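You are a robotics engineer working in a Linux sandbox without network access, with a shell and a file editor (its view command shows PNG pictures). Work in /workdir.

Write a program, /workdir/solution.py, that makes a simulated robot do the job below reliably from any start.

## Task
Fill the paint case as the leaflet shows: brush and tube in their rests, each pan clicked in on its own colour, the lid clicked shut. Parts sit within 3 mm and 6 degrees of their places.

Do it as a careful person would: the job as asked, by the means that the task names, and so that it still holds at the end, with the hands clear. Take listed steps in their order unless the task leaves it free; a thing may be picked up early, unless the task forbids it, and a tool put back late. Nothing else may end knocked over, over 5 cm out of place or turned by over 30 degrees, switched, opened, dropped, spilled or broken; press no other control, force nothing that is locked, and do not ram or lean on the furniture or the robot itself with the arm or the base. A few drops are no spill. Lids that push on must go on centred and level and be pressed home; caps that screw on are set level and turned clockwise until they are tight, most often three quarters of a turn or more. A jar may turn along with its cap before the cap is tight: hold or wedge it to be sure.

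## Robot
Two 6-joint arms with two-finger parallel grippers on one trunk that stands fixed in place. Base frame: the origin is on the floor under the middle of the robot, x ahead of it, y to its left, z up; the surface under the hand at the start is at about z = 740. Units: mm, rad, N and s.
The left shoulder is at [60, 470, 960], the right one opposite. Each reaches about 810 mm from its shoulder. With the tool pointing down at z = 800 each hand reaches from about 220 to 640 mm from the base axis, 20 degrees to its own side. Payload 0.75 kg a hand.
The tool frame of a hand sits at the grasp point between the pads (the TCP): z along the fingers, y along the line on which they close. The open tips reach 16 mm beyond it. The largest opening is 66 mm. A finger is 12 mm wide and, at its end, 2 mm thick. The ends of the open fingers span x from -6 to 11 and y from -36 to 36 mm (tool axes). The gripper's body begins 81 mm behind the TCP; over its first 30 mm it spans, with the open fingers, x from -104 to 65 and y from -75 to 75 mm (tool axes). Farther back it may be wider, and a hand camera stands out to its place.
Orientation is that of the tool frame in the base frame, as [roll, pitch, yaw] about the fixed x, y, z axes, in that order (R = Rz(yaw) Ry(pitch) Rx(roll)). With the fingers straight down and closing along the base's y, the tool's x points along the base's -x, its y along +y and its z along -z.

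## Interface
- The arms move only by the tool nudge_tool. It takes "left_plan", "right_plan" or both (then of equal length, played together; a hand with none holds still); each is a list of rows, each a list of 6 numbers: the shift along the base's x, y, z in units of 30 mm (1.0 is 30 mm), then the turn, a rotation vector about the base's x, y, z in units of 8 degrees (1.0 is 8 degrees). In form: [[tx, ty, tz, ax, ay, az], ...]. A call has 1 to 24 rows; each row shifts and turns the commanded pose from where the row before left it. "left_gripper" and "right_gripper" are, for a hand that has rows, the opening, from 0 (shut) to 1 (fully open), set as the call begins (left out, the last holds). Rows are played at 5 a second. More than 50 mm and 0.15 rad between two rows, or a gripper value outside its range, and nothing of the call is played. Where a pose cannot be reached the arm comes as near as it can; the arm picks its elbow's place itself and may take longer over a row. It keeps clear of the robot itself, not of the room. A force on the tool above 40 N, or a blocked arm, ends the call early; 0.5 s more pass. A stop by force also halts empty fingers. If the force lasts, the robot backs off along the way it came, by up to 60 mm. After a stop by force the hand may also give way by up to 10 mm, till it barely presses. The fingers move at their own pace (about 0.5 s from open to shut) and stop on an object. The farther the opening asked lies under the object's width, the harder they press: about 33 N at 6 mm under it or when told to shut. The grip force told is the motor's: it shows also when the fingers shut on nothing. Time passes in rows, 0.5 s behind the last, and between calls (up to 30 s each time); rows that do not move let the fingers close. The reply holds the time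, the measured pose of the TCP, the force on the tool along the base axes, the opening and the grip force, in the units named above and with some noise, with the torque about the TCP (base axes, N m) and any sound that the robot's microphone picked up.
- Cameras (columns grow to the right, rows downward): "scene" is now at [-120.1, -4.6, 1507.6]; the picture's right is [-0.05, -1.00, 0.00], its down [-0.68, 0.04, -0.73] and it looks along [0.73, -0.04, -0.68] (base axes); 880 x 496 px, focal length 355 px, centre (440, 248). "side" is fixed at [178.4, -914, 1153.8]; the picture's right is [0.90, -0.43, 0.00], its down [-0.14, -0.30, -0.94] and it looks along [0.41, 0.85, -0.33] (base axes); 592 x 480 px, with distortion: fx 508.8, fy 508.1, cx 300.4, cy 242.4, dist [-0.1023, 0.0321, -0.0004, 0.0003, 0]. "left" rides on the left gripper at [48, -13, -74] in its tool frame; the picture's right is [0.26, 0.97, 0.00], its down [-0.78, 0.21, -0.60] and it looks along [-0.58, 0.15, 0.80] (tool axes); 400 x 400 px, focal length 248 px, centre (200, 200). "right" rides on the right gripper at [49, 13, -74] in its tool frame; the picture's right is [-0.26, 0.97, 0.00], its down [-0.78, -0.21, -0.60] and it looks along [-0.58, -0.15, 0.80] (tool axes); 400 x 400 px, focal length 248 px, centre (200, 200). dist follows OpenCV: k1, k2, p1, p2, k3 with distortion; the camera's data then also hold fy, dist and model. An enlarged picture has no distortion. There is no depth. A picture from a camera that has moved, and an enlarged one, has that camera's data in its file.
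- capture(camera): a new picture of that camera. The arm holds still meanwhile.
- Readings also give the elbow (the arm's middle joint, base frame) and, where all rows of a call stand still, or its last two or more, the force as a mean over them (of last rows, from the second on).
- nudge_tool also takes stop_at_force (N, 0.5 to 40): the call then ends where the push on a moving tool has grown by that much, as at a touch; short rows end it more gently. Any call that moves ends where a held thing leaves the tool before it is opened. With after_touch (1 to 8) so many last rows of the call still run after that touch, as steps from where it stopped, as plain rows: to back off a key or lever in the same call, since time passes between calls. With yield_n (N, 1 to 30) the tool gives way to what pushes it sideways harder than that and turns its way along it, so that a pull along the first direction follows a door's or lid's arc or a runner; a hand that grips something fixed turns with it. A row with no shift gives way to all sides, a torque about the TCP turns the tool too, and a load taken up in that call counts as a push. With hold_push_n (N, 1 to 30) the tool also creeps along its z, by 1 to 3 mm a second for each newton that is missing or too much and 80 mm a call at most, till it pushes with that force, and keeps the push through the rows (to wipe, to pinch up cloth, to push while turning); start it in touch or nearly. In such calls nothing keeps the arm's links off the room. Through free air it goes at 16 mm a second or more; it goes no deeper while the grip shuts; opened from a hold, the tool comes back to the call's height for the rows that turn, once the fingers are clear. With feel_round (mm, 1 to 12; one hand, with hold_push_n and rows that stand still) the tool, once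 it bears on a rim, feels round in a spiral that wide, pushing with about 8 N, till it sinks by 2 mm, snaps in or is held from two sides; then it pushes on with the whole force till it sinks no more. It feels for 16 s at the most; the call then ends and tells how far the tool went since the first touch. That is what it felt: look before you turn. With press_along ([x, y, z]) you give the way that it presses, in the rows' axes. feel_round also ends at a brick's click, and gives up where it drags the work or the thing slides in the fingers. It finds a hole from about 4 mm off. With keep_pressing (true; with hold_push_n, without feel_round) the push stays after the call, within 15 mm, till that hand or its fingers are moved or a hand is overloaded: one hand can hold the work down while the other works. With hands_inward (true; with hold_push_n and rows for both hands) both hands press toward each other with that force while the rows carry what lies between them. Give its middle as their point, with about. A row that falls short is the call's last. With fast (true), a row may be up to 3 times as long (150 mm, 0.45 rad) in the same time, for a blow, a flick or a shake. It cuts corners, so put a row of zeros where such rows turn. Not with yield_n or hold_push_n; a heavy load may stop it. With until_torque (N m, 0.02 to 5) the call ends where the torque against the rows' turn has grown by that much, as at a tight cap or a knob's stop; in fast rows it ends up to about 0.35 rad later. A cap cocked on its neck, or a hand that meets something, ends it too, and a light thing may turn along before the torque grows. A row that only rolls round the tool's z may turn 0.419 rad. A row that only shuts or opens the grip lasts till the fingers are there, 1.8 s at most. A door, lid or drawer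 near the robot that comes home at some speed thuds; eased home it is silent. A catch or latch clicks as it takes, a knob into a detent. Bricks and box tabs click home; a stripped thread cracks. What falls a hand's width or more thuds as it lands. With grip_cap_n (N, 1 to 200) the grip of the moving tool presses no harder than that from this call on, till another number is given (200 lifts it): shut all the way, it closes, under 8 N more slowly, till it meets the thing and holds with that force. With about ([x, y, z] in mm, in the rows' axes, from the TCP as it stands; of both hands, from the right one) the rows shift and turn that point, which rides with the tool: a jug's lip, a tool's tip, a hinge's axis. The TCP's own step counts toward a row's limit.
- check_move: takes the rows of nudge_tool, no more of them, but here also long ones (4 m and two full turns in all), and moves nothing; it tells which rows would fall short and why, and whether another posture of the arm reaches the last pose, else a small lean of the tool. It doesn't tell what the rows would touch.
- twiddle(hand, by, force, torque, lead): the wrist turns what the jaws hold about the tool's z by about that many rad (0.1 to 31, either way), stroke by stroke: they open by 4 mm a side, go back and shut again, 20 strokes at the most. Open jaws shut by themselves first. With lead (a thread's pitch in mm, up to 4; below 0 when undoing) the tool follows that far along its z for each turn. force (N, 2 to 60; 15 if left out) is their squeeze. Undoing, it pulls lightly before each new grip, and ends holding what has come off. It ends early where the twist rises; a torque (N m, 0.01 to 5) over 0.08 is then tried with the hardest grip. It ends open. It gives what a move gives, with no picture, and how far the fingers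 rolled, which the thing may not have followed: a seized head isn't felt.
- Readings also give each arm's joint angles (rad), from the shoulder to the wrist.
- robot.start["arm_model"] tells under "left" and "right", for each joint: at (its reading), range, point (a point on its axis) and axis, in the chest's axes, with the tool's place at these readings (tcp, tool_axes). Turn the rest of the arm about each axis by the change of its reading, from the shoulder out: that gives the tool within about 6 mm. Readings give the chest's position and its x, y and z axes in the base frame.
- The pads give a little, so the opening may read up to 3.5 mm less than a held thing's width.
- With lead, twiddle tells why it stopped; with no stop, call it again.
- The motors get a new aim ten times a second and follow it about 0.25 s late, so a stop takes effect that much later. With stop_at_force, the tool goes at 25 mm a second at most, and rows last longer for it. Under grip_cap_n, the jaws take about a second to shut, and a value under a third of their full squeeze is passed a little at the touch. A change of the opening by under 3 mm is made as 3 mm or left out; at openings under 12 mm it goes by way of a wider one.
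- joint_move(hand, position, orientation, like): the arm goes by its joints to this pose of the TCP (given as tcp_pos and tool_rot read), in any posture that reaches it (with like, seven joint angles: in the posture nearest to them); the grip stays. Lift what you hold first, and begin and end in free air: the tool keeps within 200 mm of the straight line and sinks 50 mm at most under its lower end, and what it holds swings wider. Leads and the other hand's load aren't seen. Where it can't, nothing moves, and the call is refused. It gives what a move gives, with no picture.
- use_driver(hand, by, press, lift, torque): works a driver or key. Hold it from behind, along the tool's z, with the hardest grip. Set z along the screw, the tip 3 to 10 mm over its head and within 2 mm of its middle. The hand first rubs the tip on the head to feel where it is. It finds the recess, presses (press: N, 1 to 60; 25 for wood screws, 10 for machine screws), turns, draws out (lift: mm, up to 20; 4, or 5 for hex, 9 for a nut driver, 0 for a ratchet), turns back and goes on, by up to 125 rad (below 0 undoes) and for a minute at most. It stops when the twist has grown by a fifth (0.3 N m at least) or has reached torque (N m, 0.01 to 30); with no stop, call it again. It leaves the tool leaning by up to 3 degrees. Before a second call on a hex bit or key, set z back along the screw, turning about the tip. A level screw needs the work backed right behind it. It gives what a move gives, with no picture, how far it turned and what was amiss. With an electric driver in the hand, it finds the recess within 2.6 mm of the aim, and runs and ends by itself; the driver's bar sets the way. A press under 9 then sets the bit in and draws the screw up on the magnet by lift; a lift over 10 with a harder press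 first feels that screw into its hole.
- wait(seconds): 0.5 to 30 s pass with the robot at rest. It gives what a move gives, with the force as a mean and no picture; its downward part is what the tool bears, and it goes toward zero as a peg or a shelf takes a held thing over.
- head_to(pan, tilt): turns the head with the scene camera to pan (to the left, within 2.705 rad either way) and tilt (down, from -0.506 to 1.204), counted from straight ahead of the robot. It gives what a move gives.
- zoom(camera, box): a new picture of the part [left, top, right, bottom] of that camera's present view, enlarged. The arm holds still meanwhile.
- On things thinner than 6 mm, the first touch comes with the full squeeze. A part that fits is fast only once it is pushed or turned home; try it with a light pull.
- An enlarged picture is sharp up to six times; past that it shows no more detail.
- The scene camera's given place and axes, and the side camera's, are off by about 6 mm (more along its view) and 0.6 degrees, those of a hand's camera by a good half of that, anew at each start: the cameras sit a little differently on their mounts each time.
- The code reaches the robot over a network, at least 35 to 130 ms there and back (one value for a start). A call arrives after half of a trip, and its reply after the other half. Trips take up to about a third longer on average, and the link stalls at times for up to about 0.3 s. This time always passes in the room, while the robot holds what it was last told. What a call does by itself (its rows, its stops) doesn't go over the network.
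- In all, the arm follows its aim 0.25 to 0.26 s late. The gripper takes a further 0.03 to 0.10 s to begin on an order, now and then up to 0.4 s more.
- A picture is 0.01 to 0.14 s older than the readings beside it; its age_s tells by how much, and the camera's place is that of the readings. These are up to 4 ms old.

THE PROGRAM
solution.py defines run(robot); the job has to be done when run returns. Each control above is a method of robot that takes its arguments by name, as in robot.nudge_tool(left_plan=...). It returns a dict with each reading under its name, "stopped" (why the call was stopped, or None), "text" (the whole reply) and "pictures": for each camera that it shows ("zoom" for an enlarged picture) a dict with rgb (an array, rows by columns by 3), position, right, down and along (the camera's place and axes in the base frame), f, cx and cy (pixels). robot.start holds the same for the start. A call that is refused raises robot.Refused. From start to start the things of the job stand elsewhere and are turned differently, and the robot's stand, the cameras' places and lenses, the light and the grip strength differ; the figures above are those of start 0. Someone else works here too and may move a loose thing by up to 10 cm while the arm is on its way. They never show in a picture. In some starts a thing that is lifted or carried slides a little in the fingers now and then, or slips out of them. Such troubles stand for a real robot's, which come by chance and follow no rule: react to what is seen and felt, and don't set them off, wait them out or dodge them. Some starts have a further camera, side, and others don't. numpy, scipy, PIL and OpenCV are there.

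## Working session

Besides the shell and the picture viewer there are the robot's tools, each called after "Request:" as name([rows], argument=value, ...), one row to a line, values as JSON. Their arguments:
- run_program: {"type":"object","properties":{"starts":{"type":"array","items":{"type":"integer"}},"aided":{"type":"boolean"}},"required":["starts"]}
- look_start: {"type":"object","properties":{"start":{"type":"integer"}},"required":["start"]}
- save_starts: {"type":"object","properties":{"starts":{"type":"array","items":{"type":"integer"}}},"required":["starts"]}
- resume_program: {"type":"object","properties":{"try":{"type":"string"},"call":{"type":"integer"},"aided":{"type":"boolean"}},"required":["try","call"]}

Start 0 reads:
time_s: 0.0
left_tcp_pos: [321.7, 144.4, 1024.6]
left_tool_rot: [3.13, -0.012, 3.138]
left_ft_force: [-0.2, 0.4, 0.3]
left_wrist_torque: [0.0, 0.0, 0.01]
left_width: 66.1
left_grip_force: 0.0
left_joint angles: [0.894, 0.215, 0.0, 1.41, 0.003, 1.536, 0.888]
left_elbow: [136.1, 375.0, 1241.2]
right_tcp_pos: [275.5, -85.3, 1074.8]
right_tool_rot: [-3.128, -0.009, -3.138]
right_ft_force: [-0.5, -0.6, 0.1]
right_wrist_torque: [0.0, 0.0, 0.02]
right_width: 66.1
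right_grip_force: 0.1
right_joint angles: [1.061, 0.309, 0.0, 1.105, 0.002, 1.744, 1.056]
right_elbow: [132.0, -341.0, 1228.1]
chest position: [0.2, -0.0, 960.1]
chest axes: [[1.0, 0.0, 0.0], [0.0, 1.0, 0.0], [0.0, 0.0, 1.0]]
head pan, tilt: [-0.052, 0.754]
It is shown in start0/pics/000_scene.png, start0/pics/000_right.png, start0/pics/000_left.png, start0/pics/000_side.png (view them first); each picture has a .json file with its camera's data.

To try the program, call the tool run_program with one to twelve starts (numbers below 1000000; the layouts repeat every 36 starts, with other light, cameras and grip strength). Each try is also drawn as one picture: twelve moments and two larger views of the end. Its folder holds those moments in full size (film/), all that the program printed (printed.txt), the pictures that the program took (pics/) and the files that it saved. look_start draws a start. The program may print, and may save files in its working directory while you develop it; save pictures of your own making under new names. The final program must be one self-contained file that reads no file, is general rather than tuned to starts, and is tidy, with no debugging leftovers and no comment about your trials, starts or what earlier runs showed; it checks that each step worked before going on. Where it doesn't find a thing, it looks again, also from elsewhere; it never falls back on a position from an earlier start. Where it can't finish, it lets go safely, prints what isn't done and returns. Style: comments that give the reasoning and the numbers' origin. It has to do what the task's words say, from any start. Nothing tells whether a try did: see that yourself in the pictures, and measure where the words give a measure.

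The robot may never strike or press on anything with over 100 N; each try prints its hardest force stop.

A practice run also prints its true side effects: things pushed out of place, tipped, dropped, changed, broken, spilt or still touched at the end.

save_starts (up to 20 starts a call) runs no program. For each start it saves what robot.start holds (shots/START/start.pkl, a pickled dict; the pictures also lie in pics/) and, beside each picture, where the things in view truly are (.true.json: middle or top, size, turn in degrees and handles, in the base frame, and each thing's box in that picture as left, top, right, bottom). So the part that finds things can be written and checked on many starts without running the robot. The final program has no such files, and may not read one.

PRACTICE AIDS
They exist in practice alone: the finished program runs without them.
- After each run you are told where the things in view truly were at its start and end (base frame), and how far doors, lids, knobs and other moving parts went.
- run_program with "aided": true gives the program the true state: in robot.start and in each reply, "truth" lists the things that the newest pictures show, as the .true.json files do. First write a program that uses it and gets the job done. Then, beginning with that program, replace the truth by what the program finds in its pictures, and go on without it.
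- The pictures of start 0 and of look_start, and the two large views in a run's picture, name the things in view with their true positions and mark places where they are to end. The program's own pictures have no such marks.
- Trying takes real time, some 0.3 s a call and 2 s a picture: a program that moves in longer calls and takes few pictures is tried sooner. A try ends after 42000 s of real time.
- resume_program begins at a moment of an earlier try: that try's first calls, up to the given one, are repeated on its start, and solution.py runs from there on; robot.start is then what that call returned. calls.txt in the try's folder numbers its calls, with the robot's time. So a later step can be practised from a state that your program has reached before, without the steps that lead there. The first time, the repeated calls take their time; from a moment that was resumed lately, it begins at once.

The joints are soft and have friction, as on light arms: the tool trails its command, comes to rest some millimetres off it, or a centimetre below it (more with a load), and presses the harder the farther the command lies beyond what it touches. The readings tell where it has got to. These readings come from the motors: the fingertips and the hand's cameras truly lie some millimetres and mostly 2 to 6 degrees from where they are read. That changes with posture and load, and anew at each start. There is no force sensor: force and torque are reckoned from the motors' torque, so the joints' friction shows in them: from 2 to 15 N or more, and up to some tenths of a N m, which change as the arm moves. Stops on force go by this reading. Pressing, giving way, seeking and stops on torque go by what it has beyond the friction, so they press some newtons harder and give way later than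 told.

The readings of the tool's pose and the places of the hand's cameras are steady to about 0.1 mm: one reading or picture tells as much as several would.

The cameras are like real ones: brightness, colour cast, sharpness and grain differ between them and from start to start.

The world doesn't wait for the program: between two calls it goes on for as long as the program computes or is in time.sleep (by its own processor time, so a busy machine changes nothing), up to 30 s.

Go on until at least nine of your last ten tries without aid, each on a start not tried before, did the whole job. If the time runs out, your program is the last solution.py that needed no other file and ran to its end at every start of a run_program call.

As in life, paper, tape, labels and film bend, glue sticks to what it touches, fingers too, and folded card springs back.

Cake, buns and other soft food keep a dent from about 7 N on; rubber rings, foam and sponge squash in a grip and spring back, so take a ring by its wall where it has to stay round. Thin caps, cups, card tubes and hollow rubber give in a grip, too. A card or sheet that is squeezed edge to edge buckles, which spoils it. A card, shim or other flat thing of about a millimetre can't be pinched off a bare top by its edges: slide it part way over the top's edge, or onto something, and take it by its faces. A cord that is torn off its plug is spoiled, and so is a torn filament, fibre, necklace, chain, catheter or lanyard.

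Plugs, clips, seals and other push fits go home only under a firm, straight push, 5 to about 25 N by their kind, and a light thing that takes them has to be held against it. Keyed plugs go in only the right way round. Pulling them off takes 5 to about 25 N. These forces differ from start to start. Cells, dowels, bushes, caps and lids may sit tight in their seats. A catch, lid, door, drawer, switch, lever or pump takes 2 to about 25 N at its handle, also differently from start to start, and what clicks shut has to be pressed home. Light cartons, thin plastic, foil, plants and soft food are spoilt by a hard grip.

```bash
cd /workdir; ls -laR . | head -50; cat start0/pics/*.json; nproc; free -g; python3 -c "import cv2, scipy, numpy; print(cv2.__version__, scipy.__version__, numpy.__version__)"
```

```text
.:
total 16
drwxr-xr-x  4 agent agent 4096 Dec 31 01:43 .
drwxr-xr-x 22 root  root  4096 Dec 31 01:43 ..
drwxr-xr-x  2 agent agent 4096 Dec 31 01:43 pics
drwxr-xr-x  3 agent agent 4096 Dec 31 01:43 start0

./pics:
total 8
drwxr-xr-x 2 agent agent 4096 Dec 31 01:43 .
drwxr-xr-x 4 agent agent 4096 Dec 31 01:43 ..

./start0:
total 12
drwxr-xr-x 3 agent agent 4096 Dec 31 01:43 .
drwxr-xr-x 4 agent agent 4096 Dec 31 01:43 ..
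drwxr-xr-x 2 agent agent 4096 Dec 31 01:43 pics

./start0/pics:
total 1392
drwxr-xr-x 2 agent agent   4096 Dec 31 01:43 .
drwxr-xr-x 3 agent agent   4096 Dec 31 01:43 ..
-rw-r--r-- 1 agent agent    196 Jan  1  1970 000_left.json
-rw-r--r-- 1 agent agent 241246 Jan  1  1970 000_left.png
-rw-r--r-- 1 agent agent    197 Jan  1  1970 000_right.json
-rw-r--r-- 1 agent agent 228186 Jan  1  1970 000_right.png
-rw-r--r-- 1 agent agent    195 Jan  1  1970 000_scene.json
-rw-r--r-- 1 agent agent 495014 Jan  1  1970 000_scene.png
-rw-r--r-- 1 agent agent    275 Jan  1  1970 000_side.json
-rw-r--r-- 1 agent agent 431314 Jan  1  1970 000_side.png
{"position": [273.0, 130.5, 1099.2], "right": [-0.2524, 0.9675, 0.0149], "down": [0.7844, 0.1955, 0.5886], "along": [0.5665, 0.1603, -0.8083], "f": 247.8, "cx": 200.0, "cy": 200.0, "age_s": 0.029}{"position": [226.9, -71.2, 1148.6], "right": [0.2522, 0.9676, -0.015], "down": [0.7818, -0.1944, 0.5925], "along": [0.5703, -0.1612, -0.8054], "f": 247.8, "cx": 200.0, "cy": 200.0, "age_s": 0.018}{"position": [-120.1, -4.6, 1507.6], "right": [-0.052, -0.9986, 0.0], "down": [-0.684, 0.0356, -0.7286], "along": [0.7276, -0.0379, -0.6849], "f": 355.2, "cx": 440.0, "cy": 248.0, "age_s": 0.045}{"position": [178.4, -914.0, 1153.8], "right": [0.9011, -0.4336, 0.0], "down": [-0.1424, -0.296, -0.9445], "along": [0.4096, 0.8511, -0.3285], "f": 508.8, "cx": 300.4, "cy": 242.4, "fy": 508.1, "dist": [-0.1023, 0.0321, -0.0004, 0.0003, 0], "model": "radial", "age_s": 0.049}2
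               total        used        free      shared  buff/cache   available
Mem:               3           0           3           0           0           3
Swap:              0           0           0
4.12.0 1.16.1 2.3.5
```

View /workdir/start0/pics/000_scene.png

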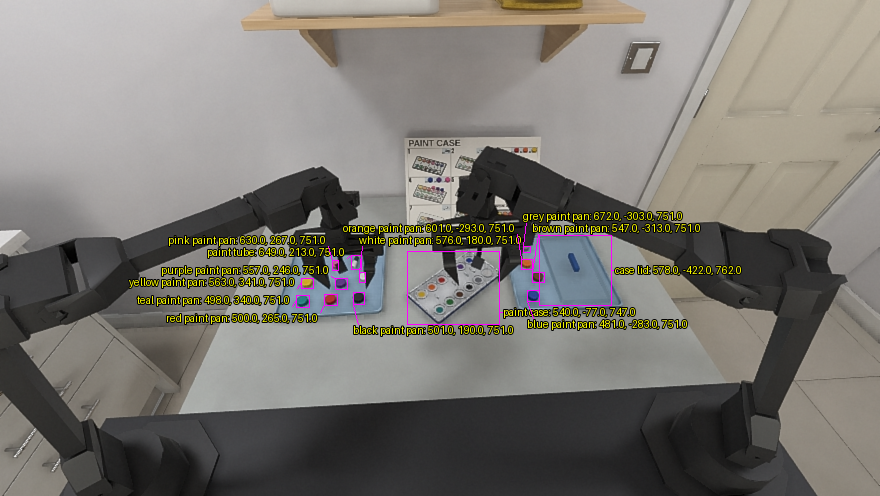

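View /workdir/start0/pics/000_right.png

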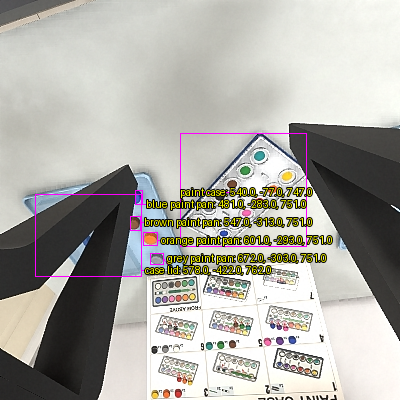

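View /workdir/start0/pics/000_left.png

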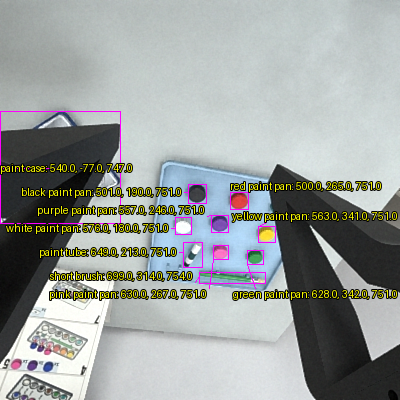

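View /workdir/start0/pics/000_side.png

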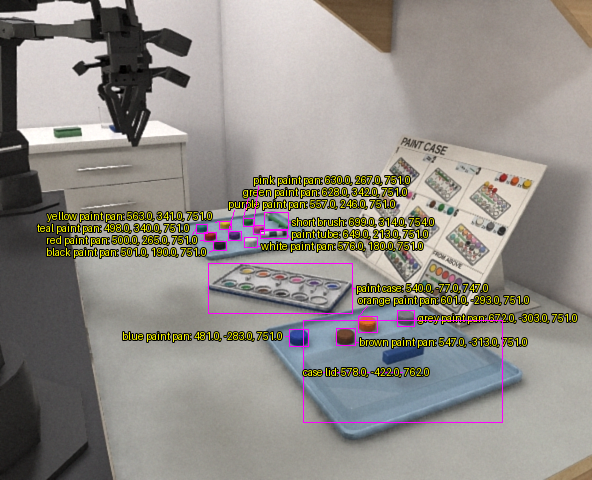

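Request:
save_starts(starts=[0,1,2,3,4,5,6,7,8,9,10,11,12,13,14,15,16,17])

```text
shots/0: start.pkl, pics/000_scene.true.json, pics/000_right.true.json, pics/000_left.true.json, pics/000_side.true.json
shots/1: start.pkl, pics/000_scene.true.json, pics/000_right.true.json, pics/000_left.true.json, pics/000_side.true.json
shots/2: start.pkl, pics/000_scene.true.json, pics/000_right.true.json, pics/000_left.true.json, pics/000_side.true.json
shots/3: start.pkl, pics/000_scene.true.json, pics/000_right.true.json, pics/000_left.true.json, pics/000_side.true.json
shots/4: start.pkl, pics/000_scene.true.json, pics/000_right.true.json, pics/000_left.true.json, pics/000_side.true.json
shots/5: start.pkl, pics/000_scene.true.json, pics/000_right.true.json, pics/000_left.true.json, pics/000_side.true.json
shots/6: start.pkl, pics/000_scene.true.json, pics/000_right.true.json, pics/000_left.true.json, pics/000_side.true.json
shots/7: start.pkl, pics/000_scene.true.json, pics/000_right.true.json, pics/000_left.true.json, pics/000_side.true.json
shots/8: start.pkl, pics/000_scene.true.json, pics/000_right.true.json, pics/000_left.true.json, pics/000_side.true.json
shots/9: start.pkl, pics/000_scene.true.json, pics/000_right.true.json, pics/000_left.true.json, pics/000_side.true.json
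shots/10: start.pkl, pics/000_scene.true.json, pics/000_right.true.json, pics/000_left.true.json, pics/000_side.true.json
shots/11: start.pkl, pics/000_scene.true.json, pics/000_right.true.json, pics/000_left.true.json, pics/000_side.true.json
shots/12: start.pkl, pics/000_scene.true.json, pics/000_right.true.json, pics/000_left.true.json, pics/000_side.true.json
shots/13: start.pkl, pics/000_scene.true.json, pics/000_right.true.json, pics/000_left.true.json, pics/000_side.true.json
shots/14: start.pkl, pics/000_scene.true.json, pics/000_right.true.json, pics/000_left.true.json, pics/000_side.true.json
shots/15: start.pkl, pics/000_scene.true.json, pics/000_right.true.json, pics/000_left.true.json, pics/000_side.true.json
shots/16: start.pkl, pics/000_scene.true.json, pics/000_right.true.json, pics/000_left.true.json, pics/000_side.true.json
shots/17: start.pkl, pics/000_scene.true.json, pics/000_right.true.json, pics/000_left.true.json, pics/000_side.true.json
```

Request:
save_starts(starts=[18,19,20,21,22,23,24,25,26,27,28,29,30,31,32,33,34,35])

```text
shots/18: start.pkl, pics/000_scene.true.json, pics/000_right.true.json, pics/000_left.true.json, pics/000_side.true.json
shots/19: start.pkl, pics/000_scene.true.json, pics/000_right.true.json, pics/000_left.true.json, pics/000_side.true.json
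shots/20: start.pkl, pics/000_scene.true.json, pics/000_right.true.json, pics/000_left.true.json, pics/000_side.true.json
shots/21: start.pkl, pics/000_scene.true.json, pics/000_right.true.json, pics/000_left.true.json, pics/000_side.true.json
shots/22: start.pkl, pics/000_scene.true.json, pics/000_right.true.json, pics/000_left.true.json, pics/000_side.true.json
shots/23: start.pkl, pics/000_scene.true.json, pics/000_right.true.json, pics/000_left.true.json, pics/000_side.true.json
shots/24: start.pkl, pics/000_scene.true.json, pics/000_right.true.json, pics/000_left.true.json, pics/000_side.true.json
shots/25: start.pkl, pics/000_scene.true.json, pics/000_right.true.json, pics/000_left.true.json, pics/000_side.true.json
shots/26: start.pkl, pics/000_scene.true.json, pics/000_right.true.json, pics/000_left.true.json, pics/000_side.true.json
shots/27: start.pkl, pics/000_scene.true.json, pics/000_right.true.json, pics/000_left.true.json, pics/000_side.true.json
shots/28: start.pkl, pics/000_scene.true.json, pics/000_right.true.json, pics/000_left.true.json, pics/000_side.true.json
shots/29: start.pkl, pics/000_scene.true.json, pics/000_right.true.json, pics/000_left.true.json, pics/000_side.true.json
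shots/30: start.pkl, pics/000_scene.true.json, pics/000_right.true.json, pics/000_left.true.json, pics/000_side.true.json
shots/31: start.pkl, pics/000_scene.true.json, pics/000_right.true.json, pics/000_left.true.json, pics/000_side.true.json
shots/32: start.pkl, pics/000_scene.true.json, pics/000_right.true.json, pics/000_left.true.json, pics/000_side.true.json
shots/33: start.pkl, pics/000_scene.true.json, pics/000_right.true.json, pics/000_left.true.json, pics/000_side.true.json
shots/34: start.pkl, pics/000_scene.true.json, pics/000_right.true.json, pics/000_left.true.json, pics/000_side.true.json
shots/35: start.pkl, pics/000_scene.true.json, pics/000_right.true.json, pics/000_left.true.json, pics/000_side.true.json
```

```bash
cd /workdir; ls shots/0 shots/0/pics; cat shots/0/pics/000_scene.true.json; python3 -c "
import pickle
d=pickle.load(open('shots/0/start.pkl','rb'))
for k,v in d.items():
    if k=='pictures':
        for c,p in v.items(): print(c,{a:(b if a!='rgb' else b.shape) for a,b in p.items()})
    else: print(k,v)
"
```

```text
shots/0:
pics
start.pkl

shots/0/pics:
000_left.json
000_left.png
000_left.true.json
000_right.json
000_right.png
000_right.true.json
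000_scene.json
000_scene.png
000_scene.true.json
000_side.json
000_side.png
000_side.true.json
{"time_s": 0.0, "things": [{"name": "paint case", "centre": [540.0, -77.0, 747.0], "size": [256.0, 134.0, 15.0], "yaw": -50.0, "tilt": 0, "foot_top_z": [740.0, 755.0], "box": [407, 251, 499, 324]}, {"name": "short brush", "centre": [699.0, 314.0, 754.0], "size": [152.0, 10.0, 10.0], "yaw": -89.0, "tilt": 0, "foot_top_z": [749.0, 759.0]}, {"name": "paint tube", "centre": [649.0, 213.0, 751.0], "size": [66.0, 14.0, 14.0], "yaw": -12.0, "tilt": 0, "foot_top_z": [744.0, 758.0], "box": [351, 255, 361, 269]}, {"name": "teal paint pan", "centre": [498.0, 340.0, 751.0], "size": [30.0, 30.0, 14.0], "yaw": 91.0, "tilt": 0, "foot_top_z": [744.0, 758.0], "box": [296, 295, 309, 307]}, {"name": "red paint pan", "centre": [500.0, 265.0, 751.0], "size": [30.0, 30.0, 14.0], "yaw": 91.0, "tilt": 0, "foot_top_z": [744.0, 758.0], "box": [324, 294, 337, 305]}, {"name": "black paint pan", "centre": [501.0, 190.0, 751.0], "size": [30.0, 30.0, 14.0], "yaw": 91.0, "tilt": 0, "foot_top_z": [744.0, 758.0], "box": [353, 292, 364, 304]}, {"name": "yellow paint pan", "centre": [563.0, 341.0, 751.0], "size": [30.0, 30.0, 14.0], "yaw": 91.0, "tilt": 0, "foot_top_z": [744.0, 758.0], "box": [301, 278, 313, 288]}, {"name": "purple paint pan", "centre": [557.0, 246.0, 751.0], "size": [30.0, 30.0, 14.0], "yaw": -151.0, "tilt": 0, "foot_top_z": [744.0, 758.0], "box": [335, 278, 347, 289]}, {"name": "white paint pan", "centre": [576.0, 180.0, 751.0], "size": [30.0, 30.0, 14.0], "yaw": -102.0, "tilt": 0, "foot_top_z": [744.0, 758.0], "box": [359, 272, 365, 282]}, {"name": "green paint pan", "centre": [628.0, 342.0, 751.0], "size": [30.0, 30.0, 14.0], "yaw": 91.0, "tilt": 0, "foot_top_z": [744.0, 758.0]}, {"name": "pink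 paint pan", "centre": [630.0, 267.0, 751.0], "size": [30.0, 30.0, 14.0], "yaw": 91.0, "tilt": 0, "foot_top_z": [744.0, 758.0], "box": [332, 260, 338, 270]}, {"name": "blue paint pan", "centre": [481.0, -283.0, 751.0], "size": [30.0, 30.0, 14.0], "yaw": 89.0, "tilt": 0, "foot_top_z": [744.0, 758.0], "box": [527, 290, 539, 301]}, {"name": "brown paint pan", "centre": [547.0, -313.0, 751.0], "size": [30.0, 30.0, 14.0], "yaw": -108.0, "tilt": 0, "foot_top_z": [744.0, 758.0], "box": [532, 272, 544, 282]}, {"name": "orange paint pan", "centre": [601.0, -293.0, 751.0], "size": [30.0, 30.0, 14.0], "yaw": 56.0, "tilt": 0, "foot_top_z": [744.0, 758.0], "box": [521, 259, 532, 269]}, {"name": "grey paint pan", "centre": [672.0, -303.0, 751.0], "size": [30.0, 30.0, 14.0], "yaw": 175.0, "tilt": 0, "foot_top_z": [744.0, 758.0], "box": [523, 246, 530, 252]}, {"name": "case lid", "centre": [578.0, -422.0, 762.0], "size": [256.0, 134.0, 37.0], "yaw": -1.0, "tilt": 0, "foot_top_z": [744.0, 781.0], "box": [539, 235, 611, 305]}]}stopped None
text time_s: 0.0
left_tcp_pos: [321.7, 144.4, 1024.6]
left_tool_rot: [3.13, -0.012, 3.138]
left_ft_force: [-0.2, 0.4, 0.3]
left_wrist_torque: [0.0, 0.0, 0.01]
left_width: 66.1
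left_grip_force: 0.0
left_joint angles: [0.894, 0.215, 0.0, 1.41, 0.003, 1.536, 0.888]
left_elbow: [136.1, 375.0, 1241.2]
right_tcp_pos: [275.5, -85.3, 1074.8]
right_tool_rot: [-3.128, -0.009, -3.138]
right_ft_force: [-0.5, -0.6, 0.1]
right_wrist_torque: [0.0, 0.0, 0.02]
right_width: 66.1
right_grip_force: 0.1
right_joint angles: [1.061, 0.309, 0.0, 1.105, 0.002, 1.744, 1.056]
right_elbow: [132.0, -341.0, 1228.1]
chest position: [0.2, -0.0, 960.1]
chest axes: [[1.0, 0.0, 0.0], [0.0, 1.0, 0.0], [0.0, 0.0, 1.0]]
head pan, tilt: [-0.052, 0.754]
time_s 0.0
left_tcp_pos [321.7, 144.4, 1024.6]
left_tool_rot [3.13, -0.012, 3.138]
left_ft_force [-0.2, 0.4, 0.3]
left_wrist_torque [0.0, 0.0, 0.01]
left_width 66.1
left_grip_force 0.0
left_joint angles [0.894, 0.215, 0.0, 1.41, 0.003, 1.536, 0.888]
left_elbow [136.1, 375.0, 1241.2]
right_tcp_pos [275.5, -85.3, 1074.8]
right_tool_rot [-3.128, -0.009, -3.138]
right_ft_force [-0.5, -0.6, 0.1]
right_wrist_torque [0.0, 0.0, 0.02]
right_width 66.1
right_grip_force 0.1
right_joint angles [1.061, 0.309, 0.0, 1.105, 0.002, 1.744, 1.056]
right_elbow [132.0, -341.0, 1228.1]
chest position [0.2, -0.0, 960.1]
chest axes [[1.0, 0.0, 0.0], [0.0, 1.0, 0.0], [0.0, 0.0, 1.0]]
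head pan, tilt [-0.052, 0.754]
scene {'position': array([-120.1,   -4.6, 1507.6]), 'right': array([-0.052 , -0.9986,  0.    ]), 'down': array([-0.684 ,  0.0356, -0.7286]), 'along': array([ 0.7276, -0.0379, -0.6849]), 'f': 355.2, 'cx': 440.0, 'cy': 248.0, 'age_s': 0.045, 'rgb': (496, 880, 3)}
right {'position': array([ 226.9,  -71.2, 1148.6]), 'right': array([ 0.2522,  0.9676, -0.015 ]), 'down': array([ 0.7818, -0.1944,  0.5925]), 'along': array([ 0.5703, -0.1612, -0.8054]), 'f': 247.8, 'cx': 200.0, 'cy': 200.0, 'age_s': 0.018, 'rgb': (400, 400, 3)}
left {'position': array([ 273. ,  130.5, 1099.2]), 'right': array([-0.2524,  0.9675,  0.0149]), 'down': array([0.7844, 0.1955, 0.5886]), 'along': array([ 0.5665,  0.1603, -0.8083]), 'f': 247.8, 'cx': 200.0, 'cy': 200.0, 'age_s': 0.029, 'rgb': (400, 400, 3)}
side {'position': array([ 178.4, -914. , 1153.8]), 'right': array([ 0.9011, -0.4336,  0.    ]), 'down': array([-0.1424, -0.296 , -0.9445]), 'along': array([ 0.4096,  0.8511, -0.3285]), 'f': 508.8, 'cx': 300.4, 'cy': 242.4, 'fy': 508.1, 'dist': array([-0.1023,  0.0321, -0.0004,  0.0003,  0.    ]), 'model': 'radial', 'age_s': 0.049, 'rgb': (480, 592, 3)}
arm_model {'left': {'at': [0.89274, 0.2138, 0.0, 1.4104, 0.00297, 1.53502, 0.88802], 'range': [[-3.05433, 3.05433], [-1.81514, 1.22173], [0.0, 0.0], [0.03491, 3.10669], [-3.05433, 3.05433], [-1.8326, 2.19911], [-3.05433, 3.05433]], 'point': [[60.0, 470.0, -48.0], [60.0, 470.0, 0.0], [60.0, 470.0, 0.0], [136.4, 375.1, 280.5], [261.7, 219.6, 269.9], [324.3, 141.8, 264.5], [322.9, 143.0, 159.8]], 'axis': [[0.0, 0.0, -1.0], [0.7788, 0.6273, 0.0], [0.0, 0.0, 0.0], [0.7788, 0.6273, 0.0], [-0.6264, 0.7777, 0.0533], [0.7787, 0.6274, -0.003], [0.0134, -0.0118, 0.9998]], 'slides': [False, False, False, False, False, False, False], 'tcp':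 [321.7, 144.2, 64.8], 'tool_axes': [[-0.9999, 0.0038, 0.0127], [0.0039, 0.9999, 0.0118], [-0.0126, 0.0118, -0.9999]]}, 'right': {'at': [1.06029, 0.3084, 0.0, 1.10549, 0.00105, 1.74376, 1.05592], 'range': [[-3.05433, 3.05433], [-1.81514, 1.22173], [0.0, 0.0], [0.03491, 3.10669], [-3.05433, 3.05433], [-1.8326, 2.19911], [-3.05433, 3.05433]], 'point': [[60.0, -470.0, -48.1], [60.0, -470.0, 0.0], [60.0, -470.0, 0.0], [132.2, -341.1, 267.8], [228.7, -168.7, 299.0], [277.0, -82.5, 314.7], [276.1, -83.9, 209.9]], 'axis': [[0.0, 0.0, 1.0], [-0.8725, 0.4886, 0.0], [0.0, 0.0, 0.0], [-0.8725, 0.4886, 0.0], [0.4826, 0.8618, 0.1563], [-0.8726, 0.4884, 0.001], [-0.0088, -0.0136, -0.9999]], 'slides': [False, False, False, False, False, False, False], 'tcp': [275.3, -85.2, 114.9], 'tool_axes': [[-1.0, -0.0038, 0.008], [-0.0039, 0.9999, -0.0135], [-0.008, -0.0136, -0.9999]]}}
```

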